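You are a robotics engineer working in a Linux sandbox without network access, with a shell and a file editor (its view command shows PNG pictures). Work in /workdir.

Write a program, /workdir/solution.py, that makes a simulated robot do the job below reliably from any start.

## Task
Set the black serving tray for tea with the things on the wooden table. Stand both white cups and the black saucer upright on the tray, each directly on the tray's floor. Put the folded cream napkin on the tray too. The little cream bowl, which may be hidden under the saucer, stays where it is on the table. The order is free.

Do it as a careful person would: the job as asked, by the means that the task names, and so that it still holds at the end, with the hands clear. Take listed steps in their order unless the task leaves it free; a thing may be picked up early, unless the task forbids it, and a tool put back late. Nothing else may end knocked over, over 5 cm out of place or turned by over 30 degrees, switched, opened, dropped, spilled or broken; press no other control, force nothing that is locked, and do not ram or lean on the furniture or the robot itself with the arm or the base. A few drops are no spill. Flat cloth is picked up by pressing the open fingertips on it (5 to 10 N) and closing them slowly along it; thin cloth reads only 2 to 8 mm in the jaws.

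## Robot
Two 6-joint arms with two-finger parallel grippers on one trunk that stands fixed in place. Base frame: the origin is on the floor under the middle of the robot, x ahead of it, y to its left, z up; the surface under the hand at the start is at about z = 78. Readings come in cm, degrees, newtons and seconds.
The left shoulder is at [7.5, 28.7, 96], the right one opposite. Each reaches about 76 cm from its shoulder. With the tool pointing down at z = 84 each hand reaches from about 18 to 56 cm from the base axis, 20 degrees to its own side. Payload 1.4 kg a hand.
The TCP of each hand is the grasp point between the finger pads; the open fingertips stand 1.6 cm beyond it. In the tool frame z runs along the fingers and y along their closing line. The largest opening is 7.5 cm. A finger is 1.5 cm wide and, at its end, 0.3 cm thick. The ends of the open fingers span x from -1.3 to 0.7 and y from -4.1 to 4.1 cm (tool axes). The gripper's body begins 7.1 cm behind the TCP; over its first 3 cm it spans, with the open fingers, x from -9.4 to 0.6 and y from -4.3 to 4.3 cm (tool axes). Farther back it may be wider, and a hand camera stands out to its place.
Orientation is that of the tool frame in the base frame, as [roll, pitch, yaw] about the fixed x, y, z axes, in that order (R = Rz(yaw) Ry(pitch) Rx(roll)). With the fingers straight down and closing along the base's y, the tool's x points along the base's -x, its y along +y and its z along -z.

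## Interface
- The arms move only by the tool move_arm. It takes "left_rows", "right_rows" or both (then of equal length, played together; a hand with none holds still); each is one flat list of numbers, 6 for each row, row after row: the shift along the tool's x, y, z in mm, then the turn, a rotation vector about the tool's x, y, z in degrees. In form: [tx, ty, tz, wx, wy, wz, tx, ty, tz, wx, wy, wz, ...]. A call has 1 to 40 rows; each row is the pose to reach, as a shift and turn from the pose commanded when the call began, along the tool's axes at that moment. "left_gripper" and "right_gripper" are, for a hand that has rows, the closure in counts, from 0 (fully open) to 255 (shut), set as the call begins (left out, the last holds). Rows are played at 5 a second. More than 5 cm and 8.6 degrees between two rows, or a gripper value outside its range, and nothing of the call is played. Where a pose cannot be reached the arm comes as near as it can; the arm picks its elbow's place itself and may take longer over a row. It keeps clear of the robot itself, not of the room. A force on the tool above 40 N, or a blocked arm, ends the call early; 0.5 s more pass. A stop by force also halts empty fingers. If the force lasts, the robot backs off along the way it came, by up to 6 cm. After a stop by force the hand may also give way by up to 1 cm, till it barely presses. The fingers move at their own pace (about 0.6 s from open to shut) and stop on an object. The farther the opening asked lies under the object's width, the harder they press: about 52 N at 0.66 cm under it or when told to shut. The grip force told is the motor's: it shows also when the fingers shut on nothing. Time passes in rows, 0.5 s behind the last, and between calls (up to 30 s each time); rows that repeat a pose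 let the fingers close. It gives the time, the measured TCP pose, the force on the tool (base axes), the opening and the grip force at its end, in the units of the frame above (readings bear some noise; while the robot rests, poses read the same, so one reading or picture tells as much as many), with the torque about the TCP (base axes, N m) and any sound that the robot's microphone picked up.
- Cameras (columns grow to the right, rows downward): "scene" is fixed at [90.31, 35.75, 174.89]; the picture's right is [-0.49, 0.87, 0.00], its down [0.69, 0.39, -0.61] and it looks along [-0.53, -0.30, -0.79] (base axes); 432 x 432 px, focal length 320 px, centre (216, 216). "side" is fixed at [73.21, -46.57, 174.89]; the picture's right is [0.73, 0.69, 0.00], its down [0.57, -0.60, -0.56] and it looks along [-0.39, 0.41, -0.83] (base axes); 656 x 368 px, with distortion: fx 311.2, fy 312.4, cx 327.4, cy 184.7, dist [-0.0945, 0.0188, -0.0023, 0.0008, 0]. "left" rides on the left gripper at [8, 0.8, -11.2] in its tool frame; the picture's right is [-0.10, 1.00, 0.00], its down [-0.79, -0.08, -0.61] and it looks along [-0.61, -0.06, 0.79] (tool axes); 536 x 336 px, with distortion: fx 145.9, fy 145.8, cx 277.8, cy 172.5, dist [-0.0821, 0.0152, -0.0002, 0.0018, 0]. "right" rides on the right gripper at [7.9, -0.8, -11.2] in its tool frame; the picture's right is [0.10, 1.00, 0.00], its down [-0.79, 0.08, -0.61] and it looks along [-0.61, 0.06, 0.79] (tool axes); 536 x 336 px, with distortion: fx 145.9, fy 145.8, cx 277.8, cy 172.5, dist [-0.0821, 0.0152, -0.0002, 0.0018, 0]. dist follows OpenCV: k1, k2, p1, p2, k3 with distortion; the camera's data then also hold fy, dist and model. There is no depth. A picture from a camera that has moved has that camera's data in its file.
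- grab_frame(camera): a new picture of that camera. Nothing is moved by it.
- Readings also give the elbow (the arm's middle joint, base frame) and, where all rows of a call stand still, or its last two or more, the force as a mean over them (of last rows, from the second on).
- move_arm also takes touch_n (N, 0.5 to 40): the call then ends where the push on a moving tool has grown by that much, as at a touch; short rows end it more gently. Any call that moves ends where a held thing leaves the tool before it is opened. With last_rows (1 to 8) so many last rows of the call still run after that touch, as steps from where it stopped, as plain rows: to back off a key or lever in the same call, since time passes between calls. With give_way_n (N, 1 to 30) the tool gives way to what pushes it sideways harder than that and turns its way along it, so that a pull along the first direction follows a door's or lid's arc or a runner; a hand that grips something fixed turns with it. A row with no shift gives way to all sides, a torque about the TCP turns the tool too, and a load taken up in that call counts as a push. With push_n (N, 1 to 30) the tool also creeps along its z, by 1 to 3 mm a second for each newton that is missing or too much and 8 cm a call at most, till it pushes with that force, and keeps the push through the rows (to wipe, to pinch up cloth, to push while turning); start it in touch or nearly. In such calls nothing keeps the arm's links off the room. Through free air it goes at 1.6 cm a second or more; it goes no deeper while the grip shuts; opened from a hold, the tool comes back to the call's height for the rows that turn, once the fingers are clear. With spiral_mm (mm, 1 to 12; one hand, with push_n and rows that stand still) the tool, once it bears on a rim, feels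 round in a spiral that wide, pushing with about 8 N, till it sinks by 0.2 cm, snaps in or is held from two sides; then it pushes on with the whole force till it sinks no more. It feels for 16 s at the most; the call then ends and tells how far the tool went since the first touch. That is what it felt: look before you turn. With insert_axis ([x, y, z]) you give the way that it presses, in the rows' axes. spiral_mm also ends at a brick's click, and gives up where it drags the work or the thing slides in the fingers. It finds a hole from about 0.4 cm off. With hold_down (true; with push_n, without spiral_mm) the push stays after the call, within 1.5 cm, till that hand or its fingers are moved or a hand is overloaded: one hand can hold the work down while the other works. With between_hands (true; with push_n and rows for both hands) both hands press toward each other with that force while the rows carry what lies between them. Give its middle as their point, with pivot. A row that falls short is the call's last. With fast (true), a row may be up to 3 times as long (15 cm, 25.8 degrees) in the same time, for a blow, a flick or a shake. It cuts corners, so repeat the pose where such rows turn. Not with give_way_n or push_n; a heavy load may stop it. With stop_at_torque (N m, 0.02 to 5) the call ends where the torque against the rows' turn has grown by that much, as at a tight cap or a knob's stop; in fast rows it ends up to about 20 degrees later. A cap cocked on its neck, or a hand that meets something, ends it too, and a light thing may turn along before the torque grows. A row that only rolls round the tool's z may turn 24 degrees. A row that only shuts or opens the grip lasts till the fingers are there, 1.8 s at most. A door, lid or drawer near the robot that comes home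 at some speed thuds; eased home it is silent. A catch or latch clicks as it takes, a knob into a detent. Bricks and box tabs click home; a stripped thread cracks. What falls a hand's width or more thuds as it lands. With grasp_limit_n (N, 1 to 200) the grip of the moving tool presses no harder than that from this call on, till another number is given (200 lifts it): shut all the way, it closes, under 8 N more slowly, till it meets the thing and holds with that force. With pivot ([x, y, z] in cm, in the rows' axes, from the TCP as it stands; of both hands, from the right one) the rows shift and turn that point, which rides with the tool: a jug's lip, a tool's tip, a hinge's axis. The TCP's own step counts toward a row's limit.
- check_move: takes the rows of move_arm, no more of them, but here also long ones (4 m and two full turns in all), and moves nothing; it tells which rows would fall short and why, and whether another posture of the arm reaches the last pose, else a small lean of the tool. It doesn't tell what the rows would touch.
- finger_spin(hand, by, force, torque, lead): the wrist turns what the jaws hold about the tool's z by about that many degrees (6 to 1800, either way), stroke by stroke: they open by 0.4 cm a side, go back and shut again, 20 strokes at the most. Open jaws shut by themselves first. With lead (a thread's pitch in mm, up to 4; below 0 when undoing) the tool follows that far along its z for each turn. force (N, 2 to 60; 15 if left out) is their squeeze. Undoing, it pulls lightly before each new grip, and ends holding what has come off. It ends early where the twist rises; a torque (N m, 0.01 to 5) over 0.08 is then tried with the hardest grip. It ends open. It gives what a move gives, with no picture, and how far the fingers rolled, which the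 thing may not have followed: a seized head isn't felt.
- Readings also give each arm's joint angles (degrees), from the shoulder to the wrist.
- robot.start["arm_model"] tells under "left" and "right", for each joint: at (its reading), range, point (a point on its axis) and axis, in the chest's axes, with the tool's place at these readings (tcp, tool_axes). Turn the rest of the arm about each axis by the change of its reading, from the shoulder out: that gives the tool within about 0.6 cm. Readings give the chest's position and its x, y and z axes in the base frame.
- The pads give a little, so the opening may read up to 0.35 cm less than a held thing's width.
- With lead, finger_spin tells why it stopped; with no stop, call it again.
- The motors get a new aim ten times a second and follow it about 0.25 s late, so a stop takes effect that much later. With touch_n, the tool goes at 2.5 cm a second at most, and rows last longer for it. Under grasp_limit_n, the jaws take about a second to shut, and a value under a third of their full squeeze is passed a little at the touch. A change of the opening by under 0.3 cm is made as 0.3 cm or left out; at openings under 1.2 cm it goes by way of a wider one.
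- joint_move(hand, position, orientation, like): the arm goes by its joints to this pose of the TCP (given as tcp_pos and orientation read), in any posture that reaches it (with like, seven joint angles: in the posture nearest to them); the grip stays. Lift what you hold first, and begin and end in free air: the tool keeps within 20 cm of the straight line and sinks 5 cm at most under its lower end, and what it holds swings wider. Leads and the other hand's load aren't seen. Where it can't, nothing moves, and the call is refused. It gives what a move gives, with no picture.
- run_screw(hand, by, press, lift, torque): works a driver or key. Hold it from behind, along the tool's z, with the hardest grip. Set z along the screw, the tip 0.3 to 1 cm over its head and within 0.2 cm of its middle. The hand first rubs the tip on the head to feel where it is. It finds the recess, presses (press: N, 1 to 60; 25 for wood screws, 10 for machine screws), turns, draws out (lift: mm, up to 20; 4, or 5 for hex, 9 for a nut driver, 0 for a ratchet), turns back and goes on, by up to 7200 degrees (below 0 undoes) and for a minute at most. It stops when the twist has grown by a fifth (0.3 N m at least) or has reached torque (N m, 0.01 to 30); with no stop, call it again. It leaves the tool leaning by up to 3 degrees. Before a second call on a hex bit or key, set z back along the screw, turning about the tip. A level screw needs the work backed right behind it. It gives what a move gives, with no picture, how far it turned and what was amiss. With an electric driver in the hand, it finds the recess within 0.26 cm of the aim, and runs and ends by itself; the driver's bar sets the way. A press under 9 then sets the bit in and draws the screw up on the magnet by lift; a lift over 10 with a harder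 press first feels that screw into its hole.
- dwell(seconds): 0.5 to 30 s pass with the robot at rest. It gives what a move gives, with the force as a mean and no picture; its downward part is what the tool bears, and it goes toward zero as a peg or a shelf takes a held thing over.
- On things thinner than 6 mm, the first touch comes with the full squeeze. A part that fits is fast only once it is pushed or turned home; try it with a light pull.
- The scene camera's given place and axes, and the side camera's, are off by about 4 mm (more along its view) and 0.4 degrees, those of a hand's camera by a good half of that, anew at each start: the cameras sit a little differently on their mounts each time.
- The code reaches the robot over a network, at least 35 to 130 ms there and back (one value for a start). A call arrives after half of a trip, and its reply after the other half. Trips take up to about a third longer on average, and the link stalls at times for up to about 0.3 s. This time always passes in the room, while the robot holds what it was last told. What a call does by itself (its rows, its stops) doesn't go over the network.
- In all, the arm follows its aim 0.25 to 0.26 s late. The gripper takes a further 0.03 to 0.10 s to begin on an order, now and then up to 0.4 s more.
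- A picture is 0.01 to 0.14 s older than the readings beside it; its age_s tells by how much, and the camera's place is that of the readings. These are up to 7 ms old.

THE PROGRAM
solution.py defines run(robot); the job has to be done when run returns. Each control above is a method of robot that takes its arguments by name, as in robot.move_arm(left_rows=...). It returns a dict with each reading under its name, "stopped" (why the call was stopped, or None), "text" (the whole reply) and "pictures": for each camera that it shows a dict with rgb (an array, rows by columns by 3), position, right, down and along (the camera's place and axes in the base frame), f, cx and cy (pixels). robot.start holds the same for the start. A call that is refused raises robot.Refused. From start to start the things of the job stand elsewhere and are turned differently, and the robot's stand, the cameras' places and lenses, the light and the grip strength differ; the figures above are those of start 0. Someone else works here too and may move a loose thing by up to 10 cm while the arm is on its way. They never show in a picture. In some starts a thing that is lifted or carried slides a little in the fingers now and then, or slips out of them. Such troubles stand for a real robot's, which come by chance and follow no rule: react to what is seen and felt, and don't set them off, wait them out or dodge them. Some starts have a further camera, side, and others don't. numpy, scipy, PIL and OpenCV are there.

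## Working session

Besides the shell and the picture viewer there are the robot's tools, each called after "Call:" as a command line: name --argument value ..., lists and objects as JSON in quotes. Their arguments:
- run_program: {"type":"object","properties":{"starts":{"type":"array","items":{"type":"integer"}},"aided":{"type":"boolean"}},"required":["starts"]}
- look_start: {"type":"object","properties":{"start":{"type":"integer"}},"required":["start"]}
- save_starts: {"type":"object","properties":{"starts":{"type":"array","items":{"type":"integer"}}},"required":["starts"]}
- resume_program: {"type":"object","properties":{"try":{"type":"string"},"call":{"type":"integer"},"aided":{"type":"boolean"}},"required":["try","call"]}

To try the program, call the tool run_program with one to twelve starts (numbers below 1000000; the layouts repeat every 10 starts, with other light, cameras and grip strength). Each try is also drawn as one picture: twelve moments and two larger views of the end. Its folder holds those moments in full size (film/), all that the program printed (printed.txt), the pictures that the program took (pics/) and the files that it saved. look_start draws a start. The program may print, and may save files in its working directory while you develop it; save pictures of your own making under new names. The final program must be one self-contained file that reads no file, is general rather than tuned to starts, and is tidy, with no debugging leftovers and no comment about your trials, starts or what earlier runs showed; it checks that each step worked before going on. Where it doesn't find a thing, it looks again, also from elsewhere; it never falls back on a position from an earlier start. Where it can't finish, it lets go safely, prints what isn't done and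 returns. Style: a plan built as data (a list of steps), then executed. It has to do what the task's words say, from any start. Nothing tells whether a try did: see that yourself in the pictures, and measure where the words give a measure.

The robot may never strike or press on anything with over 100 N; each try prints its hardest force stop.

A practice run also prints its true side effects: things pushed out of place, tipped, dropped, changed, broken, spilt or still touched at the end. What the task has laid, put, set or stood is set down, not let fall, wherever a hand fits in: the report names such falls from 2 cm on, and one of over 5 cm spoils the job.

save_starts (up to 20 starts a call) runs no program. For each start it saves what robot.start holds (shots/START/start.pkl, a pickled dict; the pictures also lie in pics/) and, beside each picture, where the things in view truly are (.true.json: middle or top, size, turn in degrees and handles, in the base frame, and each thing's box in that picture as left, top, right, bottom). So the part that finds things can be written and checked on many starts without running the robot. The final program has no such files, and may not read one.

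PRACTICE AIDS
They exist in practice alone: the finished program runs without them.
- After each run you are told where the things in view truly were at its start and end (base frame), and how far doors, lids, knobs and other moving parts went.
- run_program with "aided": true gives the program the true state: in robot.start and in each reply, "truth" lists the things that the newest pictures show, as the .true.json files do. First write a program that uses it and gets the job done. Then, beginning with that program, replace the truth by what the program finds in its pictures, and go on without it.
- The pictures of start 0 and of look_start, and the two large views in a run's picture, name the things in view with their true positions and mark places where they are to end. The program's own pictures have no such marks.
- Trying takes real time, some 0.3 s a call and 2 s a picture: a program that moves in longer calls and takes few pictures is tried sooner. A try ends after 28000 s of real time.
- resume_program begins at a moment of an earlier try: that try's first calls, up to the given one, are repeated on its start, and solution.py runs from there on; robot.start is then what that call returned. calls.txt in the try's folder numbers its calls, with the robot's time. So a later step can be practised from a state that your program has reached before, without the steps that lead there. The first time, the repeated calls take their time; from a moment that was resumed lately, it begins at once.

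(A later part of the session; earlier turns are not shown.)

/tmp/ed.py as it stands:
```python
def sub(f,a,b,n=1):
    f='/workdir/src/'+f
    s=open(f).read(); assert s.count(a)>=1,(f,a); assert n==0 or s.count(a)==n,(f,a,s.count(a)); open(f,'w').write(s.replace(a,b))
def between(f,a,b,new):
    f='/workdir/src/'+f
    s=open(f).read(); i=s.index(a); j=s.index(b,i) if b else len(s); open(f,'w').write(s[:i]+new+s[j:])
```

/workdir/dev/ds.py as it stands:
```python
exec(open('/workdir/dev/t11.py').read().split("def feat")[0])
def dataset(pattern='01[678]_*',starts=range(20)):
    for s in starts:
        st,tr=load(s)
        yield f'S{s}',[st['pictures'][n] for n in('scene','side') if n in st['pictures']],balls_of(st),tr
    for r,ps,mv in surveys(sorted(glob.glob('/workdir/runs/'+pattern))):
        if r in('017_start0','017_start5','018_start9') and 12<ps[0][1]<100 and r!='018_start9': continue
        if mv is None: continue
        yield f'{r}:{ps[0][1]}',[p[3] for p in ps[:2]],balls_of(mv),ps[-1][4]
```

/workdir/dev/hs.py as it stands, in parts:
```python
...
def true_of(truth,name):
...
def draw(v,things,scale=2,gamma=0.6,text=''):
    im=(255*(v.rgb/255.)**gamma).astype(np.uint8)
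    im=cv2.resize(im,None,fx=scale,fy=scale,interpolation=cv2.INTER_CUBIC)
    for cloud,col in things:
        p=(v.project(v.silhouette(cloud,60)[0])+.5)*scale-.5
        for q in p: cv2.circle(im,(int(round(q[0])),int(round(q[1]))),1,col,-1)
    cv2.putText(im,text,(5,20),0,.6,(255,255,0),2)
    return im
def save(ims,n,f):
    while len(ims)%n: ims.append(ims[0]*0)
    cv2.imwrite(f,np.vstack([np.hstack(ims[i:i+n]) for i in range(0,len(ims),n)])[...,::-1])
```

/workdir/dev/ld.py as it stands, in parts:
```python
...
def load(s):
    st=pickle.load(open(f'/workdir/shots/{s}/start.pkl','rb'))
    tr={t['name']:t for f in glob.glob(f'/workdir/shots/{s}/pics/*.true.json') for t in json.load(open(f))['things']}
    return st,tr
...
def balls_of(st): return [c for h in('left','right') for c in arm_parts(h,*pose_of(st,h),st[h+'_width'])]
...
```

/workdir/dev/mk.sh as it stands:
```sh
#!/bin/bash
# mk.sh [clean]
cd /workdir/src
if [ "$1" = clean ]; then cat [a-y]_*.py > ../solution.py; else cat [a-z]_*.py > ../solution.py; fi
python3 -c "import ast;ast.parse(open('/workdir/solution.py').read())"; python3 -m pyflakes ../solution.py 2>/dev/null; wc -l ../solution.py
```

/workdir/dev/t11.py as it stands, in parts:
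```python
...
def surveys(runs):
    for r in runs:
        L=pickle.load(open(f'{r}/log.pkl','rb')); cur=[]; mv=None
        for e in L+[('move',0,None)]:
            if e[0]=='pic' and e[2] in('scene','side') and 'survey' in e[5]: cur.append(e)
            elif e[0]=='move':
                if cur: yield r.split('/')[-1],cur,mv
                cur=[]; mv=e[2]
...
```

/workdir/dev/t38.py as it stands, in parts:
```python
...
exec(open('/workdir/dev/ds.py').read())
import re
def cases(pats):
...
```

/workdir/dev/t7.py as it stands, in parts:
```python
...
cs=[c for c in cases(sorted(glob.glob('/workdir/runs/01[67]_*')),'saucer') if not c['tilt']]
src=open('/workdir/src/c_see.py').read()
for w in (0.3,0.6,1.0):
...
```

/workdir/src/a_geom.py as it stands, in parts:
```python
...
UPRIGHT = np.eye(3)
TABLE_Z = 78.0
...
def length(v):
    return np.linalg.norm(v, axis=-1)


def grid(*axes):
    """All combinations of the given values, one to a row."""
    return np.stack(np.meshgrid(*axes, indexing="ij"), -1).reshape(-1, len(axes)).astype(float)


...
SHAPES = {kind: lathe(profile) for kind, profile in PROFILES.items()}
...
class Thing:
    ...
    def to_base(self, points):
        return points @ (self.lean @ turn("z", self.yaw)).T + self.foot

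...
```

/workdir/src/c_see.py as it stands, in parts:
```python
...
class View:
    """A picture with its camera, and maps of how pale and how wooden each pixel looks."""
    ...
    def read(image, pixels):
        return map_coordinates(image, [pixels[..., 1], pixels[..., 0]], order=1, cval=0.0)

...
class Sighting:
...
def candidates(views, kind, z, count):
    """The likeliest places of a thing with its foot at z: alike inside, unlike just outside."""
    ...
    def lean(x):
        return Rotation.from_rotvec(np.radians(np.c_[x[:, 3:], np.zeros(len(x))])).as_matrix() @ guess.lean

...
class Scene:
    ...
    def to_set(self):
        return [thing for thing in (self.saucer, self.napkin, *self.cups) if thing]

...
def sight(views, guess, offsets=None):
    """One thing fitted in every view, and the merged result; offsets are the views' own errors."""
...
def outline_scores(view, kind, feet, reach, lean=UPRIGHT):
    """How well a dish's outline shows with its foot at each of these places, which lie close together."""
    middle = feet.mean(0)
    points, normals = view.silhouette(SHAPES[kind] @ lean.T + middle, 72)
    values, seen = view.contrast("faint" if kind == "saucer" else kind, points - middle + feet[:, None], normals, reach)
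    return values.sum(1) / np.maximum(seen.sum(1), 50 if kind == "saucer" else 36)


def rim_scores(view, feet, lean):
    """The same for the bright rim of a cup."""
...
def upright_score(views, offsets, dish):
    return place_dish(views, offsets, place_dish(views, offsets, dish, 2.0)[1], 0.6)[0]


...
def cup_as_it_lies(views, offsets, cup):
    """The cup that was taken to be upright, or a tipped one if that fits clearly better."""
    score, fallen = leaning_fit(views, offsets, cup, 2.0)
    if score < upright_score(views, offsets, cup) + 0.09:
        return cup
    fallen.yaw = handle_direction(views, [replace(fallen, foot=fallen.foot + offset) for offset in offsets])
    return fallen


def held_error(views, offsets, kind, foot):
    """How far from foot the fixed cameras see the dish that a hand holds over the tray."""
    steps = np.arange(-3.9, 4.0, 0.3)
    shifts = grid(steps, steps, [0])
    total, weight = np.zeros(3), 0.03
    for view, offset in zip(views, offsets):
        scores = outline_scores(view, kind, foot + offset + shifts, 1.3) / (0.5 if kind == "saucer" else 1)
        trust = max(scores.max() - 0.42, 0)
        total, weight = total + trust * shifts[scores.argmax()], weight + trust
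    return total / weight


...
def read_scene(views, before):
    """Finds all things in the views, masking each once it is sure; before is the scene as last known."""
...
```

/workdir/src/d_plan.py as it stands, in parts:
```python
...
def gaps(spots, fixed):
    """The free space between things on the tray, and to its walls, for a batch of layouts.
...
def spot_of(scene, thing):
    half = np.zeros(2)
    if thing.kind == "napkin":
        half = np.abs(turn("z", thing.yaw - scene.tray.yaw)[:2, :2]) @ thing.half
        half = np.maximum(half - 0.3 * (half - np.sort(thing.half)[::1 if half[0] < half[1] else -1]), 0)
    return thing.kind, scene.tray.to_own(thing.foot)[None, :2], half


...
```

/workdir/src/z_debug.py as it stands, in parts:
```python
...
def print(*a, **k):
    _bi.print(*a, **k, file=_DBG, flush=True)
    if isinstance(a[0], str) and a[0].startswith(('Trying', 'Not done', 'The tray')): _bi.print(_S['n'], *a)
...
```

```bash
cd /workdir/dev; sed -i 's/^import re$/import re,os/' t38.py; export OMP_NUM_THREADS=1 OPENBLAS_NUM_THREADS=1; time python3 t38.py; cat > t39.py <<'EOF'
exec(open('/workdir/dev/ds.py').read())
D=pickle.load(open('/workdir/dev/held.pkl','rb'))
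steps=np.arange(-3.9,4,0.3); shifts=grid(steps,steps,[0])
for d in D:
    d['views']=[View(p,d['balls']) for p in d['pics']]
def maps(d,k,rim):
    off0=d['trayfits'][0] if k==1 else d['trayoff']
    out=[]
    for v,o in list(zip(d['views'],d['trayfits']))[:k]:
        feet=d['held']+o-off0+shifts
        s=outline_scores(v,d['kind'],feet,1.3)/(0.5 if d['kind']=='saucer' else 1)
        if d['kind']=='cup' and rim: s=(s+rim*rim_scores(v,feet,UPRIGHT))/(1+rim*0.8)
        out.append(s)
    return out,(d['true']+off0-d['held'])[:2]
for kind in('cup','saucer'):
  for k in(1,2):
    for rim in ((0,0.5) if kind=='cup' else (0,)):
      M=[(d,*maps(d,k,rim)) for d in D if d['kind']==kind]
      raw=length(np.array([m[2] for m in M])); print(kind,k,len(M),'raw',np.percentile(raw,[50,75,90,95,100]).round(1))
      for prior in(0,0.005,0.015):
        E=[]
        for d,ss,t in M:
            total,weight=np.zeros(3),0.03
            for s in ss:
                s=s-prior*length(shifts)**2
                trust=max(s.max()-0.42,0); total,weight=total+trust*shifts[s.argmax()],weight+trust
            E.append(length((total/weight)[:2]-t))
        print('   rim',rim,'prior',prior,np.percentile(E,[50,75,90,95,100]).round(1),[(M[i][0]['name'],round(E[i],1),round((M[i][0]['true']-M[i][0]['held'])[2],1)) for i in np.argsort(E)[-3:]])
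EOF
python3 t39.py | sed 's/np.float64//g'
```

```text
89
cup 1 62 raw [1.  1.3 1.6 1.7 2.1]
   rim 0 prior 0 [0.5 0.8 1.6 1.7 3.2] [('020_start20:129', (2.0), (-2.3)), ('031_start55:83', (3.0), (-0.5)), ('021_start34:122', (3.2), (-3.3))]
   rim 0 prior 0.005 [0.5 0.8 1.5 1.7 2.9] [('020_start20:129', (1.9), (-2.3)), ('031_start55:83', (2.6), (-0.5)), ('021_start34:122', (2.9), (-3.3))]
   rim 0 prior 0.015 [0.5 0.8 1.1 1.5 2.8] [('021_start34:102', (1.6), (-0.5)), ('020_start29:106', (1.6), (0.2)), ('021_start34:122', (2.8), (-3.3))]
cup 1 62 raw [1.  1.3 1.6 1.7 2.1]
   rim 0.5 prior 0 [0.5 0.9 1.4 1.9 3.2] [('020_start20:129', (2.5), (-2.3)), ('031_start55:83', (2.6), (-0.5)), ('021_start34:122', (3.2), (-3.3))]
   rim 0.5 prior 0.005 [0.5 0.9 1.3 1.6 2.9] [('020_start20:129', (1.7), (-2.3)), ('020_start27:82', (1.8), (-1.4)), ('021_start34:122', (2.9), (-3.3))]
   rim 0.5 prior 0.015 [0.6 0.9 1.3 1.5 1.8] [('021_start34:102', (1.6), (-0.5)), ('020_start29:106', (1.6), (0.2)), ('020_start27:82', (1.8), (-1.4))]
cup 2 62 raw [0.9 1.2 1.4 1.5 2. ]
   rim 0 prior 0 [0.4 0.7 1.3 1.8 2.8] [('031_start55:62', (1.8), (1.7)), ('020_start20:129', (1.9), (-2.3)), ('031_start55:83', (2.8), (-0.5))]
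   rim 0 prior 0.005 [0.4 0.7 1.3 1.6 2.4] [('021_start34:122', (1.7), (-3.3)), ('020_start20:129', (1.7), (-2.3)), ('031_start55:83', (2.4), (-0.5))]
   rim 0 prior 0.015 [0.4 0.6 1.  1.4 1.6] [('031_start55:62', (1.4), (1.7)), ('021_start34:122', (1.5), (-3.3)), ('021_start24:86', (1.6), (0.3))]
cup 2 62 raw [0.9 1.2 1.4 1.5 2. ]
   rim 0.5 prior 0 [0.4 0.7 1.4 1.9 2.4] [('020_start20:129', (2.1), (-2.3)), ('021_start34:122', (2.3), (-3.3)), ('031_start55:83', (2.4), (-0.5))]
   rim 0.5 prior 0.005 [0.5 0.7 0.9 1.5 2.4] [('020_start27:82', (1.7), (-1.4)), ('020_start20:129', (1.8), (-2.3)), ('021_start34:122', (2.4), (-3.3))]
   rim 0.5 prior 0.015 [0.5 0.7 1.  1.4 1.6] [('031_start55:62', (1.4), (1.7)), ('021_start24:86', (1.5), (0.3)), ('020_start27:82', (1.6), (-1.4))]
saucer 1 27 raw [1.2 1.5 2.1 2.2 2.5]
   rim 0 prior 0 [0.7 1.1 1.6 2.  3. ] [('020_start26:17', (1.8), (1.2)), ('020_start20:33', (2.1), (0.5)), ('020_start21:16', (3.0), (-1.2))]
   rim 0 prior 0.005 [0.8 1.1 1.6 2.  3. ] [('020_start26:17', (1.8), (1.2)), ('020_start20:33', (2.1), (0.5)), ('020_start21:16', (3.0), (-1.2))]
   rim 0 prior 0.015 [0.8 1.1 1.6 2.  3. ] [('020_start26:17', (1.8), (1.2)), ('020_start20:33', (2.1), (0.5)), ('020_start21:16', (3.0), (-1.2))]
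saucer 2 27 raw [0.9 1.3 1.8 2.  2.2]
   rim 0 prior 0 [0.5 1.2 1.4 1.6 1.9] [('020_start26:17', (1.5), (1.2)), ('030_start42:45', (1.7), (0.0)), ('020_start21:16', (1.9), (-1.2))]
   rim 0 prior 0.005 [0.5 1.2 1.4 1.5 1.9] [('020_start26:17', (1.5), (1.2)), ('020_start20:33', (1.5), (0.5)), ('020_start21:16', (1.9), (-1.2))]
   rim 0 prior 0.015 [0.5 1.1 1.4 1.5 2. ] [('020_start27:16', (1.4), (-1.3)), ('020_start20:33', (1.5), (0.5)), ('020_start21:16', (2.0), (-1.2))]
real	0m7.308s
user	0m11.480s
sys	0m1.213s
```

```bash
cd /workdir; cat > /tmp/e1.py <<'EOF'
exec(open('/tmp/ed.py').read())
sub('c_see.py','''/ (0.5 if kind == "saucer" else 1)
''','''/ (0.5 if kind == "saucer" else 1)
        scores -= 0.015 * length(shifts) ** 2
''')
sub('c_see.py','''    if score < upright_score(views, offsets, cup) + 0.09:''','''    if fallen.lean[2, 2] > 0.94 or score < upright_score(views, offsets, cup) + 0.09:''')
EOF
python3 /tmp/e1.py; dev/mk.sh; cd dev; cat > t40.py <<'EOF'
exec(open('/workdir/dev/ds.py').read())
import multiprocessing as mp
def job(r):
    S=list(surveys([r])); _,ps,mv=S[-1]; tr=ps[-1][4]
    before=Scene(bowl=Thing('bowl',true_of(tr,'tasting bowl')[0]),handled=Thing('saucer',true_of(tr,'saucer')[0]))
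    out=r.split('/')[-1]
    for k in (1,2):
        sc=read_scene([View(p[3],balls_of(mv)) for p in ps[:k]],before)
        for th in sc.to_set():
            others=[t for t in sc.to_set() if t is not th and th.kind=='cup']
            g=gaps([spot_of(sc,t) for t in others+[th]],len(others))[:,0]
            out+=' %s%s %4.1f'%(th.kind[0],'L' if th.leans else '',g.min())
        out+=' | '
    return out
if __name__=='__main__':
    with mp.Pool(2) as p: print(*p.map(job,sorted(glob.glob('/workdir/runs/02[01]_*')),1),sep='\n')
EOF
export OMP_NUM_THREADS=1 OPENBLAS_NUM_THREADS=1; time python3 t40.py
```

```text
1717 ../solution.py
020_start20 s  0.3 n -1.3 c  1.4 c  1.9 |  s  1.1 n -0.7 c  1.6 c  1.8 | 
020_start21 s -0.1 n  2.1 c  2.3 c  2.8 |  s -0.5 n  2.1 c  2.9 c  2.2 | 
020_start22 s  1.5 n  0.3 c  1.6 c  2.6 |  s  1.5 n  0.6 c  1.8 c  2.8 | 
020_start23 s  1.5 n  0.8 c -20.7 c -18.3 |  s  1.5 n  0.5 c -21.0 c -18.0 | 
020_start24 sL -38.4 n  1.5 c -0.7 c  1.6 |  s -34.2 n  1.3 c -0.6 c  1.6 | 
020_start25 s  1.9 n  0.0 c  3.9 c  1.2 |  s  1.5 n -0.1 c  1.7 c  3.9 | 
020_start26 s  0.2 n  1.8 c  2.7 c  0.7 |  s  0.2 n  1.7 c  3.0 c  0.6 | 
020_start27 s  2.3 n -0.1 c  0.2 c  1.7 |  s  2.3 n  0.3 c  0.3 c  1.8 | 
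020_start28 s  1.4 n  0.5 c  2.6 c  1.2 |  s  1.4 n  0.4 c  2.5 c  1.3 | 
020_start29 s  0.7 n  0.5 c  2.2 c  2.9 |  s  1.1 n  0.4 c  2.1 c  2.4 | 
021_start23 s  1.1 n  1.1 cL  1.8 c  1.6 |  s  1.1 n  1.0 c  1.5 cL  1.8 | 
021_start24 s  1.1 n -0.6 c -1.0 c  1.3 |  s  0.7 n -0.3 c -0.9 c  1.2 | 
021_start30 s  0.7 n  1.8 c  1.3 c  3.1 |  s  0.3 n  2.3 c  1.5 c  2.9 | 
021_start31 s  1.1 n  0.8 c  1.3 c  2.8 |  s  0.7 n  0.9 c  1.7 c  3.0 | 
021_start32 s  0.7 n  1.6 c  2.6 c  2.0 |  s  1.1 n  1.0 c  2.7 c  1.9 | 
021_start33 s  1.1 n  1.3 c  3.0 c  1.9 |  s  1.1 n  1.2 c  3.0 c  1.9 | 
021_start34 |  s  1.5 n  0.3 c -0.6 c  3.9 | 
021_start35 s  1.9 n -0.8 c  3.2 c  1.5 |  s  1.9 n -2.2 c  3.3 c  1.4 | 
021_start36 s  0.6 n  2.7 c  2.7 c -0.7 |  s  0.6 n  2.2 c  2.6 c  0.6 | 
021_start37 s  1.9 n  1.2 c  1.2 c  1.8 |  s  1.9 n  1.7 c  1.2 c  1.7 | 
021_start38 s  1.9 n  0.0 c  2.6 c  1.4 |  s  1.9 n -0.2 c  2.5 c  1.4 | 
021_start39 s  1.1 n -0.0 c  2.7 c  2.2 |  s  1.1 n -0.4 c  2.9 c  2.4 | 
real	1m52.899s
user	3m34.941s
sys	0m1.061s
```

```bash
cd /workdir; for s in 23 34 35 24; do echo == $s; grep "SCENE\|Trying\|Not done" runs/021_start$s/dbg.txt | tail -2 | cut -c1-400; done; python3 - <<'EOF'
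import pickle,sys
for s in (23,34,35,24):
    L=pickle.load(open(f'/workdir/runs/021_start{s}/log.pkl','rb'))
    e=[l for l in L if l[0]=='pic'][-1]; tr=e[4]
    print(s,e[1],[(n,tr[n]['tilt'],tr[n]['centre'][2]) for n in ('small cup','large cup')])
EOF
cd dev; cat ends.py | head -20
```

```text
== 23
106 | SCENE | tray[50.6 -3.3 78. ] e[0.1 0.3 0. ] y0 | saucer[58.3 -8.3 78.3] e[-0.4  0.6  0. ] | napkin[43.8  2.6 78.3] e[-0.2  0.8] h[9.1 5.5] y10 | bowl[ 52.6 -39.5  78. ] e[-0.4  0.5  0. ] | cup[44.2 27.5 78. ] e[0.1 0.5 0. ] y3 | cup[ 41.  -11.3  78.3] e[-0.6  0.6  0. ] y69
125 | SCENE | tray[50.5 -3.2 78. ] e[ 0.   0.4 -0. ] y1 | saucer[58.3 -8.6 78.3] e[-0.4  0.3 -0. ] | napkin[43.1  2.6 78.3] e[-0.9  0.8] h[8.5 5.7] y11 | bowl[ 52.6 -39.5  78. ] e[-0.4  0.5  0. ] | cup[60.3  5.4 78.3] e[-0.2  0.5  0. ] y57 | cup[ 40.9 -11.4  78.3] e[-0.6  0.6  0. ] y75
== 34
110 | SCENE | tray[41.4  6.4 78. ] e[1.  0.2 0. ] y-0 | saucer[49.3  0.4 78.3] e[0.1 0.2 0. ] | napkin[34.9 14.5 78.3] e[-0.6  0.9] h[8.7 5.7] y-1 | bowl[ 53.1 -34.6  78. ] e[0.1 0.4 0. ] | cup[59.6 34.4 78. ] e[0.2 0.4 0. ] y2 | cup[32.   1.3 78.3] e[ 0.   0.6 -0. ] y3
131 | SCENE | tray[41.6  6.2 78. ] e[1.2 0.2 0. ] y0 | saucer[49.   0.2 78.3] e[-0.1  0.3  0. ] | napkin[34.9 14.4 78.3] e[-0.7  0.9] h[8.4 5.7] y-1 | bowl[ 53.2 -34.5  78. ] e[0.2 0.5 0. ] | cup[52.7 15.6 78.3] e[0.3 0.3 0. ] y4 | cup[31.9  1.2 78.3] e[0.1 0.6 0. ] y-2
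== 35
92 | SCENE | tray[52.8 -5.6 78. ] e[-0.  -0.5  0. ] y0 | saucer[61.3 -9.4 78.3] e[-0.3 -0.3  0. ] | napkin[42.9  1.3 78.3] e[-0.4 -0.6] h[9.  5.6] y7 | bowl[ 52.7 -40.4  78. ] e[-0.3 -0.4  0. ] | cup[52.5 25.  78. ] e[-0.1 -0.3 -0. ] y1 | cup[ 43.5 -13.1  78.3] e[-0.5 -0.4  0. ] y6
112 | SCENE | tray[52.7 -5.5 78. ] e[-0.1 -0.4 -0. ] y1 | saucer[61.2 -9.3 78.3] e[-0.4 -0.2 -0. ] | napkin[42.5  1.3 78.3] e[-0.9 -0.7] h[8.7 5.6] y5 | bowl[ 52.6 -40.4  78. ] e[-0.4 -0.4  0. ] | cup[ 43.4 -13.1  78.3] e[-0.6 -0.4  0. ] y6 | cup[57.6  3.3 78.3] e[-0.  -0.2  0. ] y-2
== 24
94 | SCENE | tray[40.8  5.5 78. ] e[ 0.4 -0.7 -0. ] y-1 | saucer[33.4 11.9 78.3] e[-0.5 -0.5 -0. ] | napkin[40.4 -1.8 78.3] e[-1.8 -0.7] h[8.4 6. ] y6 | bowl[ 52.2 -36.1  78. ] e[-0.8 -1.1  0. ] | cup[53.4 11.5 78.3] e[-0.4 -0.4  0. ] y4 | cup[ 30.5 -26.6  78. ] e[-1.1 -1.   0. ] y2
112 | SCENE | tray[40.9  5.4 78. ] e[ 0.5 -0.8  0. ] y1 | saucer[33.3 11.9 78.3] e[-0.6 -0.5  0. ] | napkin[40.4 -1.8 78.3] e[-1.7 -0.7] h[8.4 6. ] y7 | bowl[ 52.3 -36.1  78. ] e[-0.7 -1.1  0. ] | cup[26.1 -1.3 78.3] e[-0.9 -0.6  0. ] y-1 | cup[53.5 11.4 78.3] e[-0.3 -0.5  0. ] y4
23 125 [('small cup', 0, 81.4), ('large cup', 32, 81.7)]
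34 131 [('small cup', 0, 81.4), ('large cup', 0, 81.7)]
35 112 [('small cup', 0, 81.4), ('large cup', 0, 81.7)]
24 112 [('small cup', 0, 81.4), ('large cup', 0, 81.7)]
exec(open('/workdir/dev/hs.py').read())
ims=[]
for r in sorted(sum([glob.glob('/workdir/runs/'+p) for p in sys.argv[1:]],[])):
    L=pickle.load(open(f'{r}/log.pkl','rb'))
    p=[e for e in L if e[0]=='pic' and e[2]=='scene'][-1]
    v=View(p[3]); t=true_of(p[4],'serving tray')[0]
    s=400/(length(v.place-t)**-1*v.focal[0]*46)
    im=draw(v,[],scale=s,gamma=0.8); m=(v.project(t)*s).astype(int)+300
    im=np.pad(im,((300,300),(300,300),(0,0)))[m[1]-200:m[1]+200,m[0]-200:m[0]+200].copy()
    cv2.putText(im,r.split('/')[-1]+' %.0f%%'%(100*p[4]['napkin']['lies_open']),(5,20),0,.6,(255,255,0),2); ims.append(im)
save(ims,min(4,(len(ims)+1)//2),'/workdir/pics/m1.png')
```

```bash
cd /workdir; for d in runs/02[014]_* runs/03[01]_*; do n=$(ls $d/pics 2>/dev/null | grep -c side); [ $n = 0 ] && echo -n "$d "; done; echo; ls shots | wc -l; for s in $(ls shots); do ls shots/$s/pics | grep -q side || echo -n "$s "; done; cd dev; cat > t41.py <<'EOF'
exec(open('/workdir/dev/ds.py').read())
import multiprocessing as mp
def job(a):
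    name,pics,balls,tr=a; t=true_of(tr,'serving tray'); out=[]
    for p in pics:
        views=[View(p,balls)]
        ss=[sight(views,g) for g in candidates(views,'tray',TABLE_Z,2)]
        good=[s for s in ss if length(s.thing.foot-t[0])<3]; bad=[s for s in ss if length(s.thing.foot-t[0])>=3]
        out.append((name,max([s.quality for s in good],default=-1),max([s.quality for s in bad],default=-1),length(good[0].thing.foot-t[0]) if good else -1))
    return out
if __name__=='__main__':
    D=list(dataset('02[01]_*'))
    with mp.Pool(2) as p: R=p.map(job,D,4)
    for k in (0,1):
        r=[x[k] for x in R if len(x)>k]; print(k,len(r))
        print(*[(a,round(b,2),round(c,2),round(d,1)) for a,b,c,d in sorted(r,key=lambda x:x[1])[:12]],sep='\n')
        print('worst false',sorted([round(x[2],2) for x in r])[-8:])
EOF
export OMP_NUM_THREADS=1 OPENBLAS_NUM_THREADS=1; time python3 t41.py | sed 's/np.float64//g'
```

```text
20
0 173
('021_start34:24', -1, (0.46), -1)
('021_start34:37', -1, (0.46), -1)
('021_start34:72', -1, (0.46), -1)
('021_start34:83', -1, (0.44), -1)
('021_start34:91', -1, (0.43), -1)
('021_start34:109', -1, (0.45), -1)
('021_start34:130', -1, (0.4), -1)
('021_start34:3', (0.54), (0.42), (0.9))
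('020_start20:137', (0.6), -1, (1.5))
('020_start20:100', (0.61), -1, (1.6))
('020_start20:3', (0.61), (0.31), (1.6))
('020_start20:41', (0.61), (0.3), (1.6))
worst false [(0.45), (0.45), (0.46), (0.46), (0.46), (0.46), (0.47), (0.48)]
1 173
('020_start24:130', (0.48), (0.33), (0.7))
('021_start24:36', (0.48), (0.34), (1.9))
('020_start24:39', (0.49), (0.34), (1.9))
('020_start24:30', (0.49), (0.35), (0.8))
('020_start24:48', (0.49), (0.34), (1.0))
('021_start24:111', (0.49), (0.34), (0.7))
('020_start24:3', (0.49), (0.35), (1.9))
('021_start24:3', (0.49), (0.35), (1.8))
('020_start24:21', (0.49), (0.33), (1.9))
('020_start24:117', (0.5), (0.34), (0.5))
('020_start24:150', (0.5), (0.33), (0.7))
('020_start24:60', (0.5), (0.34), (0.7))
worst false [(0.46), (0.47), (0.47), (0.47), (0.48), (0.49), (0.5), (0.51)]
real	0m46.113s
user	1m27.857s
sys	0m1.373s
```

```bash
cd /workdir/dev; cat > /tmp/v.py <<'EOF'
exec(open('/workdir/dev/ds.py').read())
ims=[]
for name,pics,balls,tr in dataset('021_start34',[]):
    if name.split(':')[1] not in('3','24'): continue
    v=View(pics[0],balls); t=true_of(tr,'serving tray')
    cs=candidates([v],'tray',TABLE_Z,4); print(name,t,[(c.foot,c.yaw) for c in cs]); s=sight([v],Thing('tray',t[0],t[1])); print(s.quality,s.seen)
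    ims.append(draw(v,[(c.to_base(SHAPES['tray']),(255,0,0)) for c in cs[:2]],scale=2,gamma=1))
    w=(255*np.clip((1.5-v.wood)/0.8,0,1)*v.open).astype(np.uint8); ims.append(cv2.resize(np.dstack([w]*3),None,fx=2,fy=2))
save(ims,2,'/workdir/pics/m1.png')
EOF
python3 /tmp/v.py
```

```text
021_start34:3 (array([40.4,  6.2, 78. ]), 175.0, 0) [(array([52.,  5., 78.]), 175.0), (array([45. ,  5.5, 78. ]), 175.0), (array([38.,  6., 78.]), 175.0), (array([31. ,  6.5, 78. ]), 175.0)]
0.5411690870920817 1.0
021_start34:24 (array([40.4,  6.2, 78. ]), 175.0, 0) [(array([52.,  5., 78.]), 175.0), (array([45. ,  5.5, 78. ]), 175.0), (array([38.,  6., 78.]), 175.0), (array([31. ,  6.5, 78. ]), 175.0)]
0.5372843345006307 1.0
```

View /workdir/pics/m1.png

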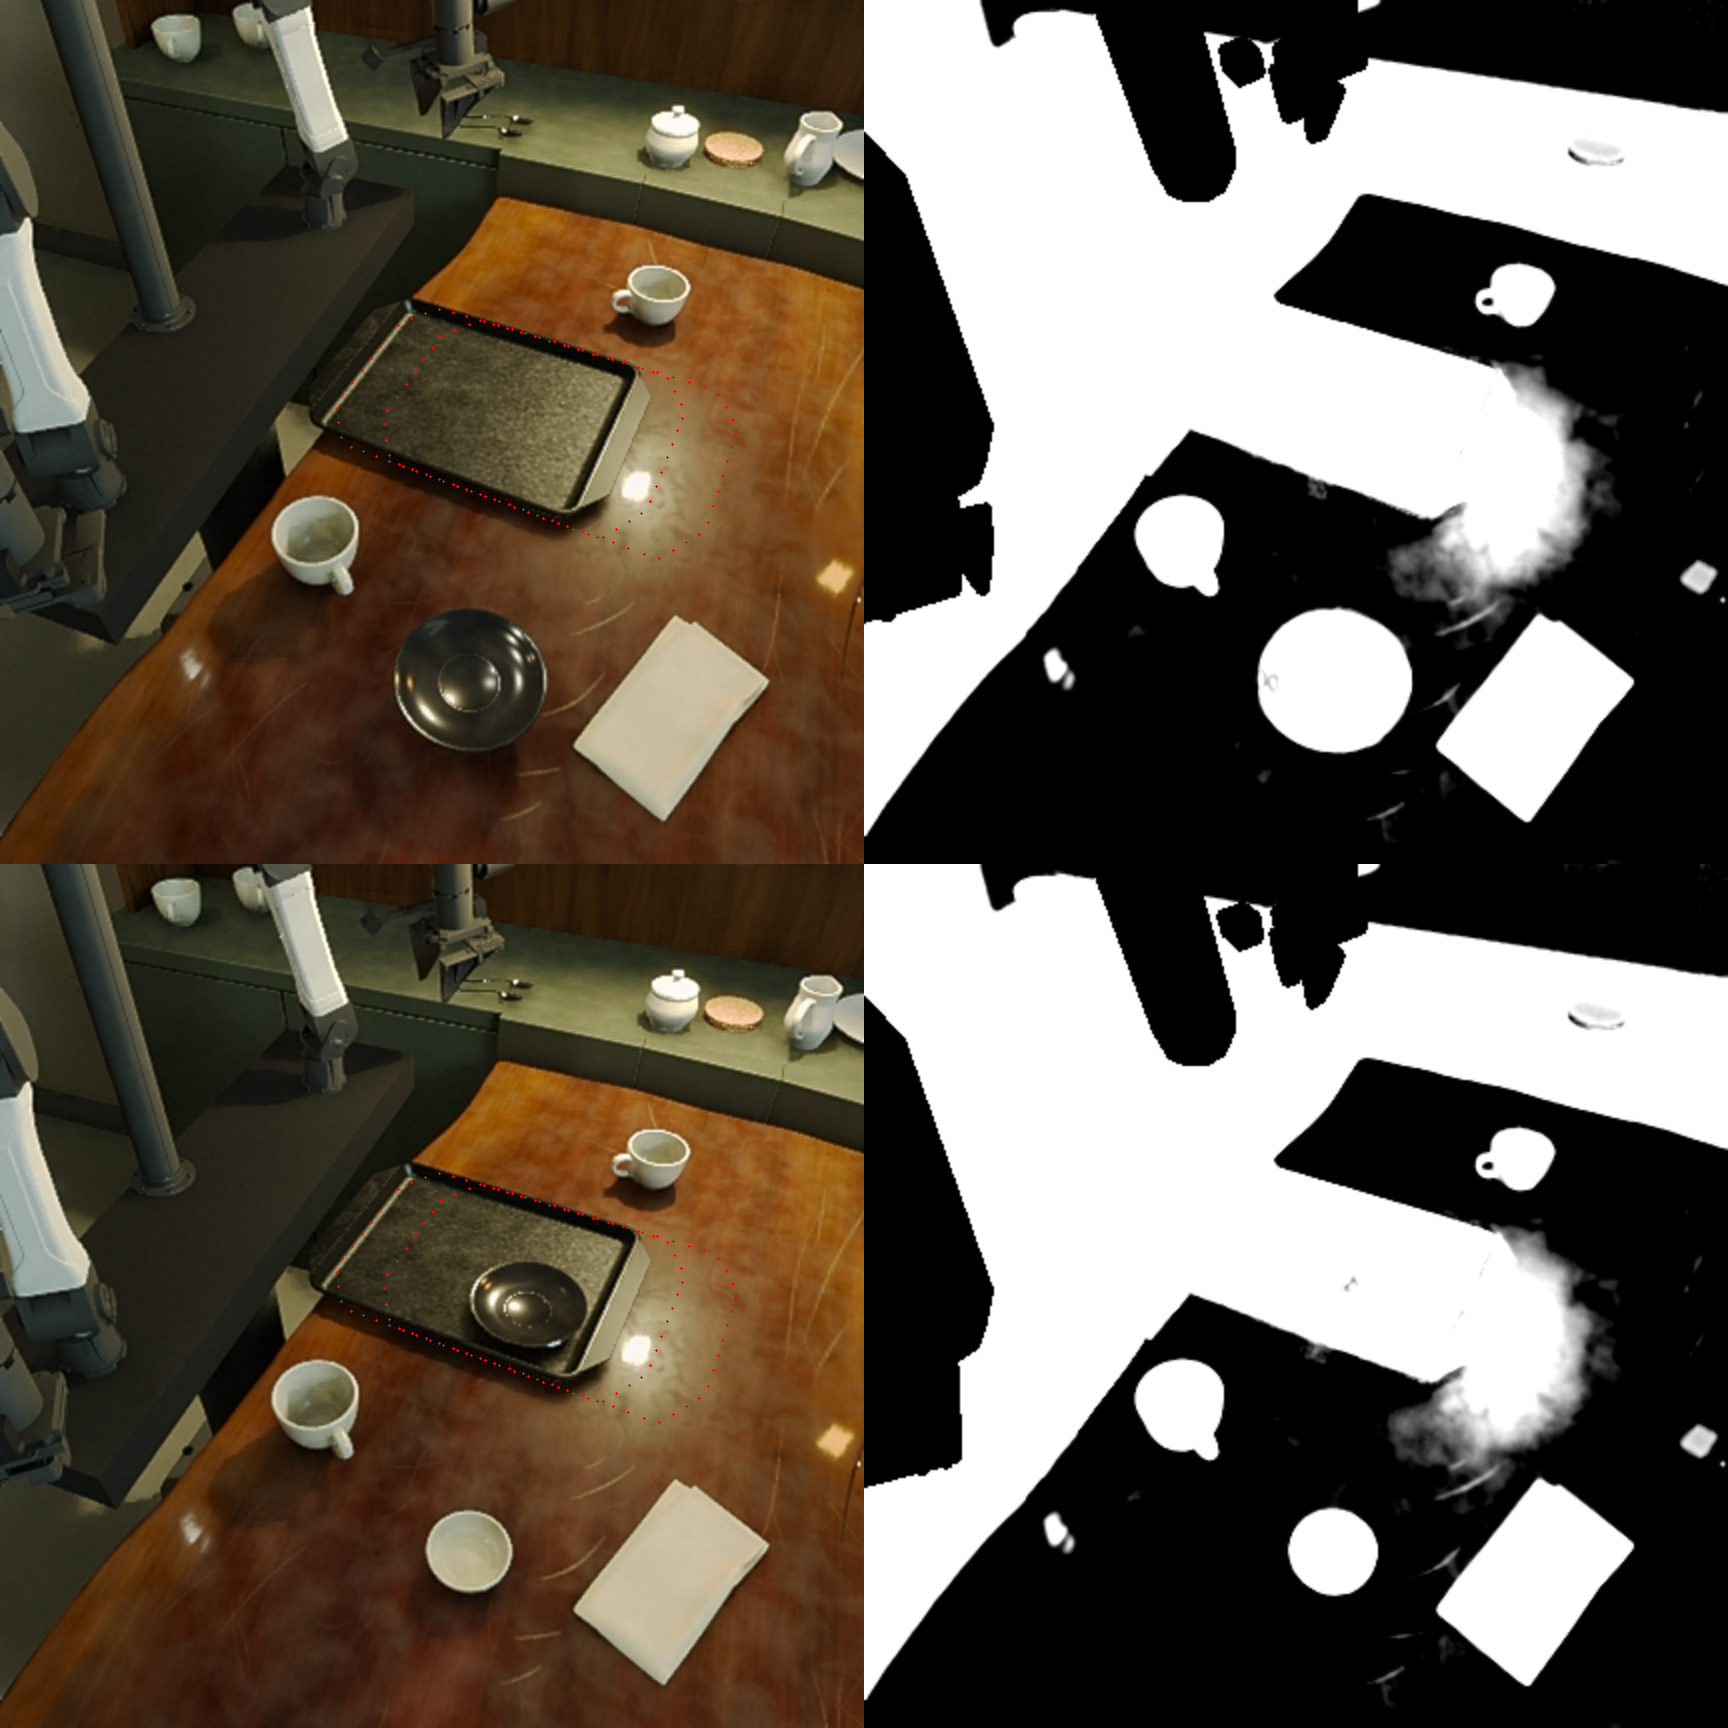

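Call:
save_starts --starts '[1000,1001,1002,1003,1004,1005,1006,1007,1008,1009,1010,1011,1012,1013,1014,1015,1016,1017,1018,1019]'

```text
shots/1000: start.pkl, pics/000_scene.true.json, pics/000_right.true.json, pics/000_left.true.json, pics/000_side.true.json
shots/1001: start.pkl, pics/000_scene.true.json, pics/000_right.true.json, pics/000_left.true.json, pics/000_side.true.json
shots/1002: start.pkl, pics/000_scene.true.json, pics/000_right.true.json, pics/000_left.true.json, pics/000_side.true.json
shots/1003: start.pkl, pics/000_scene.true.json, pics/000_right.true.json, pics/000_left.true.json, pics/000_side.true.json
shots/1004: start.pkl, pics/000_scene.true.json, pics/000_right.true.json, pics/000_left.true.json, pics/000_side.true.json
shots/1005: start.pkl, pics/000_scene.true.json, pics/000_right.true.json, pics/000_left.true.json, pics/000_side.true.json
shots/1006: start.pkl, pics/000_scene.true.json, pics/000_right.true.json, pics/000_left.true.json, pics/000_side.true.json
shots/1007: start.pkl, pics/000_scene.true.json, pics/000_right.true.json, pics/000_left.true.json, pics/000_side.true.json
shots/1008: start.pkl, pics/000_scene.true.json, pics/000_right.true.json, pics/000_left.true.json, pics/000_side.true.json
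shots/1009: start.pkl, pics/000_scene.true.json, pics/000_right.true.json, pics/000_left.true.json, pics/000_side.true.json
shots/1010: start.pkl, pics/000_scene.true.json, pics/000_right.true.json, pics/000_left.true.json, pics/000_side.true.json
shots/1011: start.pkl, pics/000_scene.true.json, pics/000_right.true.json, pics/000_left.true.json, pics/000_side.true.json
shots/1012: start.pkl, pics/000_scene.true.json, pics/000_right.true.json, pics/000_left.true.json, pics/000_side.true.json
shots/1013: start.pkl, pics/000_scene.true.json, pics/000_right.true.json, pics/000_left.true.json, pics/000_side.true.json
shots/1014: start.pkl, pics/000_scene.true.json, pics/000_right.true.json, pics/000_left.true.json, pics/000_side.true.json
shots/1015: start.pkl, pics/000_scene.true.json, pics/000_right.true.json, pics/000_left.true.json, pics/000_side.true.json
shots/1016: start.pkl, pics/000_scene.true.json, pics/000_right.true.json, pics/000_left.true.json, pics/000_side.true.json
shots/1017: start.pkl, pics/000_scene.true.json, pics/000_right.true.json, pics/000_left.true.json, pics/000_side.true.json
shots/1018: start.pkl, pics/000_scene.true.json, pics/000_right.true.json, pics/000_left.true.json, pics/000_side.true.json
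shots/1019: start.pkl, pics/000_scene.true.json, pics/000_right.true.json, pics/000_left.true.json, pics/000_side.true.json
```

Call:
save_starts --starts '[1020,1021,1022,1023,1024,1025,1026,1027,1028,1029,1030,1031,1032,1033,1034,1035,1036,1037,1038,1039]'

```text
shots/1020: start.pkl, pics/000_scene.true.json, pics/000_right.true.json, pics/000_left.true.json, pics/000_side.true.json
shots/1021: start.pkl, pics/000_scene.true.json, pics/000_right.true.json, pics/000_left.true.json, pics/000_side.true.json
shots/1022: start.pkl, pics/000_scene.true.json, pics/000_right.true.json, pics/000_left.true.json, pics/000_side.true.json
shots/1023: start.pkl, pics/000_scene.true.json, pics/000_right.true.json, pics/000_left.true.json, pics/000_side.true.json
shots/1024: start.pkl, pics/000_scene.true.json, pics/000_right.true.json, pics/000_left.true.json, pics/000_side.true.json
shots/1025: start.pkl, pics/000_scene.true.json, pics/000_right.true.json, pics/000_left.true.json, pics/000_side.true.json
shots/1026: start.pkl, pics/000_scene.true.json, pics/000_right.true.json, pics/000_left.true.json, pics/000_side.true.json
shots/1027: start.pkl, pics/000_scene.true.json, pics/000_right.true.json, pics/000_left.true.json, pics/000_side.true.json
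shots/1028: start.pkl, pics/000_scene.true.json, pics/000_right.true.json, pics/000_left.true.json, pics/000_side.true.json
shots/1029: start.pkl, pics/000_scene.true.json, pics/000_right.true.json, pics/000_left.true.json, pics/000_side.true.json
shots/1030: start.pkl, pics/000_scene.true.json, pics/000_right.true.json, pics/000_left.true.json, pics/000_side.true.json
shots/1031: start.pkl, pics/000_scene.true.json, pics/000_right.true.json, pics/000_left.true.json, pics/000_side.true.json
shots/1032: start.pkl, pics/000_scene.true.json, pics/000_right.true.json, pics/000_left.true.json, pics/000_side.true.json
shots/1033: start.pkl, pics/000_scene.true.json, pics/000_right.true.json, pics/000_left.true.json, pics/000_side.true.json
shots/1034: start.pkl, pics/000_scene.true.json, pics/000_right.true.json, pics/000_left.true.json, pics/000_side.true.json
shots/1035: start.pkl, pics/000_scene.true.json, pics/000_right.true.json, pics/000_left.true.json, pics/000_side.true.json
shots/1036: start.pkl, pics/000_scene.true.json, pics/000_right.true.json, pics/000_left.true.json, pics/000_side.true.json
shots/1037: start.pkl, pics/000_scene.true.json, pics/000_right.true.json, pics/000_left.true.json, pics/000_side.true.json
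shots/1038: start.pkl, pics/000_scene.true.json, pics/000_right.true.json, pics/000_left.true.json, pics/000_side.true.json
shots/1039: start.pkl, pics/000_scene.true.json, pics/000_right.true.json, pics/000_left.true.json, pics/000_side.true.json
```

Call:
save_starts --starts '[1040,1041,1042,1043,1044,1045,1046,1047,1048,1049,1050,1051,1052,1053,1054,1055,1056,1057,1058,1059]'

```text
shots/1040: start.pkl, pics/000_scene.true.json, pics/000_right.true.json, pics/000_left.true.json, pics/000_side.true.json
shots/1041: start.pkl, pics/000_scene.true.json, pics/000_right.true.json, pics/000_left.true.json, pics/000_side.true.json
shots/1042: start.pkl, pics/000_scene.true.json, pics/000_right.true.json, pics/000_left.true.json, pics/000_side.true.json
shots/1043: start.pkl, pics/000_scene.true.json, pics/000_right.true.json, pics/000_left.true.json, pics/000_side.true.json
shots/1044: start.pkl, pics/000_scene.true.json, pics/000_right.true.json, pics/000_left.true.json, pics/000_side.true.json
shots/1045: start.pkl, pics/000_scene.true.json, pics/000_right.true.json, pics/000_left.true.json, pics/000_side.true.json
shots/1046: start.pkl, pics/000_scene.true.json, pics/000_right.true.json, pics/000_left.true.json, pics/000_side.true.json
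shots/1047: start.pkl, pics/000_scene.true.json, pics/000_right.true.json, pics/000_left.true.json, pics/000_side.true.json
shots/1048: start.pkl, pics/000_scene.true.json, pics/000_right.true.json, pics/000_left.true.json, pics/000_side.true.json
shots/1049: start.pkl, pics/000_scene.true.json, pics/000_right.true.json, pics/000_left.true.json, pics/000_side.true.json
shots/1050: start.pkl, pics/000_scene.true.json, pics/000_right.true.json, pics/000_left.true.json, pics/000_side.true.json
shots/1051: start.pkl, pics/000_scene.true.json, pics/000_right.true.json, pics/000_left.true.json, pics/000_side.true.json
shots/1052: start.pkl, pics/000_scene.true.json, pics/000_right.true.json, pics/000_left.true.json, pics/000_side.true.json
shots/1053: start.pkl, pics/000_scene.true.json, pics/000_right.true.json, pics/000_left.true.json, pics/000_side.true.json
shots/1054: start.pkl, pics/000_scene.true.json, pics/000_right.true.json, pics/000_left.true.json, pics/000_side.true.json
shots/1055: start.pkl, pics/000_scene.true.json, pics/000_right.true.json, pics/000_left.true.json, pics/000_side.true.json
shots/1056: start.pkl, pics/000_scene.true.json, pics/000_right.true.json, pics/000_left.true.json, pics/000_side.true.json
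shots/1057: start.pkl, pics/000_scene.true.json, pics/000_right.true.json, pics/000_left.true.json, pics/000_side.true.json
shots/1058: start.pkl, pics/000_scene.true.json, pics/000_right.true.json, pics/000_left.true.json, pics/000_side.true.json
shots/1059: start.pkl, pics/000_scene.true.json, pics/000_right.true.json, pics/000_left.true.json, pics/000_side.true.json
```

Call:
save_starts --starts '[1060,1061,1062,1063,1064,1065,1066,1067,1068,1069,1070,1071,1072,1073,1074,1075,1076,1077,1078,1079]'

```text
shots/1060: start.pkl, pics/000_scene.true.json, pics/000_right.true.json, pics/000_left.true.json, pics/000_side.true.json
shots/1061: start.pkl, pics/000_scene.true.json, pics/000_right.true.json, pics/000_left.true.json, pics/000_side.true.json
shots/1062: start.pkl, pics/000_scene.true.json, pics/000_right.true.json, pics/000_left.true.json, pics/000_side.true.json
shots/1063: start.pkl, pics/000_scene.true.json, pics/000_right.true.json, pics/000_left.true.json, pics/000_side.true.json
shots/1064: start.pkl, pics/000_scene.true.json, pics/000_right.true.json, pics/000_left.true.json, pics/000_side.true.json
shots/1065: start.pkl, pics/000_scene.true.json, pics/000_right.true.json, pics/000_left.true.json, pics/000_side.true.json
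shots/1066: start.pkl, pics/000_scene.true.json, pics/000_right.true.json, pics/000_left.true.json, pics/000_side.true.json
shots/1067: start.pkl, pics/000_scene.true.json, pics/000_right.true.json, pics/000_left.true.json, pics/000_side.true.json
shots/1068: start.pkl, pics/000_scene.true.json, pics/000_right.true.json, pics/000_left.true.json, pics/000_side.true.json
shots/1069: start.pkl, pics/000_scene.true.json, pics/000_right.true.json, pics/000_left.true.json, pics/000_side.true.json
shots/1070: start.pkl, pics/000_scene.true.json, pics/000_right.true.json, pics/000_left.true.json, pics/000_side.true.json
shots/1071: start.pkl, pics/000_scene.true.json, pics/000_right.true.json, pics/000_left.true.json, pics/000_side.true.json
shots/1072: start.pkl, pics/000_scene.true.json, pics/000_right.true.json, pics/000_left.true.json, pics/000_side.true.json
shots/1073: start.pkl, pics/000_scene.true.json, pics/000_right.true.json, pics/000_left.true.json, pics/000_side.true.json
shots/1074: start.pkl, pics/000_scene.true.json, pics/000_right.true.json, pics/000_left.true.json, pics/000_side.true.json
shots/1075: start.pkl, pics/000_scene.true.json, pics/000_right.true.json, pics/000_left.true.json, pics/000_side.true.json
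shots/1076: start.pkl, pics/000_scene.true.json, pics/000_right.true.json, pics/000_left.true.json, pics/000_side.true.json
shots/1077: start.pkl, pics/000_scene.true.json, pics/000_right.true.json, pics/000_left.true.json, pics/000_side.true.json
shots/1078: start.pkl, pics/000_scene.true.json, pics/000_right.true.json, pics/000_left.true.json, pics/000_side.true.json
shots/1079: start.pkl, pics/000_scene.true.json, pics/000_right.true.json, pics/000_left.true.json, pics/000_side.true.json
```

Call:
save_starts --starts '[1080,1081,1082,1083,1084,1085,1086,1087,1088,1089,1090,1091,1092,1093,1094,1095,1096,1097,1098,1099]'

```text
shots/1080: start.pkl, pics/000_scene.true.json, pics/000_right.true.json, pics/000_left.true.json, pics/000_side.true.json
shots/1081: start.pkl, pics/000_scene.true.json, pics/000_right.true.json, pics/000_left.true.json, pics/000_side.true.json
shots/1082: start.pkl, pics/000_scene.true.json, pics/000_right.true.json, pics/000_left.true.json, pics/000_side.true.json
shots/1083: start.pkl, pics/000_scene.true.json, pics/000_right.true.json, pics/000_left.true.json, pics/000_side.true.json
shots/1084: start.pkl, pics/000_scene.true.json, pics/000_right.true.json, pics/000_left.true.json, pics/000_side.true.json
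shots/1085: start.pkl, pics/000_scene.true.json, pics/000_right.true.json, pics/000_left.true.json, pics/000_side.true.json
shots/1086: start.pkl, pics/000_scene.true.json, pics/000_right.true.json, pics/000_left.true.json, pics/000_side.true.json
shots/1087: start.pkl, pics/000_scene.true.json, pics/000_right.true.json, pics/000_left.true.json, pics/000_side.true.json
shots/1088: start.pkl, pics/000_scene.true.json, pics/000_right.true.json, pics/000_left.true.json, pics/000_side.true.json
shots/1089: start.pkl, pics/000_scene.true.json, pics/000_right.true.json, pics/000_left.true.json, pics/000_side.true.json
shots/1090: start.pkl, pics/000_scene.true.json, pics/000_right.true.json, pics/000_left.true.json, pics/000_side.true.json
shots/1091: start.pkl, pics/000_scene.true.json, pics/000_right.true.json, pics/000_left.true.json, pics/000_side.true.json
shots/1092: start.pkl, pics/000_scene.true.json, pics/000_right.true.json, pics/000_left.true.json, pics/000_side.true.json
shots/1093: start.pkl, pics/000_scene.true.json, pics/000_right.true.json, pics/000_left.true.json, pics/000_side.true.json
shots/1094: start.pkl, pics/000_scene.true.json, pics/000_right.true.json, pics/000_left.true.json, pics/000_side.true.json
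shots/1095: start.pkl, pics/000_scene.true.json, pics/000_right.true.json, pics/000_left.true.json, pics/000_side.true.json
shots/1096: start.pkl, pics/000_scene.true.json, pics/000_right.true.json, pics/000_left.true.json, pics/000_side.true.json
shots/1097: start.pkl, pics/000_scene.true.json, pics/000_right.true.json, pics/000_left.true.json, pics/000_side.true.json
shots/1098: start.pkl, pics/000_scene.true.json, pics/000_right.true.json, pics/000_left.true.json, pics/000_side.true.json
shots/1099: start.pkl, pics/000_scene.true.json, pics/000_right.true.json, pics/000_left.true.json, pics/000_side.true.json
```

```bash
cd /workdir; for s in $(ls shots); do ls shots/$s/pics | grep -q side || echo -n "$s "; done; cat dev/ld.py
```

```text
import pickle, json, glob, sys, time
import numpy as np
np.set_printoptions(precision=2,suppress=True,linewidth=170)
for _f in sorted(glob.glob('/workdir/src/[a-y]_*.py')): exec(compile(open(_f).read(),_f,'exec'))
def load(s):
    st=pickle.load(open(f'/workdir/shots/{s}/start.pkl','rb'))
    tr={t['name']:t for f in glob.glob(f'/workdir/shots/{s}/pics/*.true.json') for t in json.load(open(f))['things']}
    return st,tr
def pose_of(st,h): return np.array(st[h+'_tcp_pos']),Rotation.from_euler('xyz',st[h+'_orientation'],degrees=True).as_matrix()
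def balls_of(st): return [c for h in('left','right') for c in arm_parts(h,*pose_of(st,h),st[h+'_width'])]
def true_things(tr):
    o={}
    o['tray']=Thing('tray',np.r_[tr['serving tray']['centre'][:2],78],tr['serving tray']['yaw'])
    o['saucer']=Thing('saucer',np.r_[tr['saucer']['centre'][:2],tr['saucer']['foot_top_z'][0]])
    if 'tasting bowl' in tr: o['bowl']=Thing('bowl',np.r_[tr['tasting bowl']['centre'][:2],78])
    for n in('large cup','small cup'):
        t=tr[n]; o[n]=Thing('cup',np.r_[t['centre'][:2],t['foot_top_z'][0]]-1.35*heading(t['yaw']),t['yaw'])
    c=np.array(tr['napkin']['corners'])[:,:2]; (x,y),(a,b),ang=cv2.minAreaRect(c.astype(np.float32))
    o['napkin']=Thing('napkin',np.r_[c.mean(0),78],(ang if a>b else ang+90))
    return o
```

```bash
cd /workdir/dev; cat > t42.py <<'EOF'
# first survey on saved starts
exec(open('/workdir/dev/t22.py').read().split("if __name__")[0])
if __name__=='__main__':
    S=sorted(int(s.split('/')[-1]) for s in glob.glob('/workdir/shots/*')) if len(sys.argv)<2 else list(map(int,sys.argv[1:]))
    D=list(dataset('none',S)); print(len(D))
    for d in D: d[3].pop('tasting bowl',None)
    with mp.Pool(2) as p: print(*sum(p.map(job,D,1),[]),sep='\n')
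EOF
export OMP_NUM_THREADS=1 OPENBLAS_NUM_THREADS=1; time python3 t42.py | cut -c1-220
```

```text
120
S1004 1 off [ 1.63 -0.96] 1.8s saucer [-2.48  0.66  0.  ] napkin [-2.69  1.21  0.  ] large cup [-2.81  0.57  0.  ] small cup [-3.11  1.31  0.  ]
S1004 2 off [ 1.82 -0.98] 3.7s saucer [-1.9   0.59  0.  ] napkin [-2.2   0.87  0.  ] large cup [-2.38  0.38  0.  ] small cup [-2.3   0.65  0.  ]
S1064 1 off [ 0.97 -0.71] 2.0s large cup [-1.39  0.7   0.  ]
S1064 2 off [ 1.65 -0.18] 3.5s saucer [-1.61  0.28 -0.  ] large cup [-2.17  0.54  0.  ] small cup [-1.84  0.67  0.  ]
S1080 1 off [0.7  0.49] 2.3s small cup [-1.02  1.17  0.  ]
S1084 2 off [ 1.1 -0.3] 3.9s saucer [-1.61  0.57  0.  ] large cup [-2.09  0.36  0.  ] small cup [-1.49  0.47  0.  ]
S1094 1 off [-0.1  -1.48] 2.1s large cup [-1.55 -0.74  0.  ]
real	5m50.268s
user	11m19.883s
sys	0m2.262s
```

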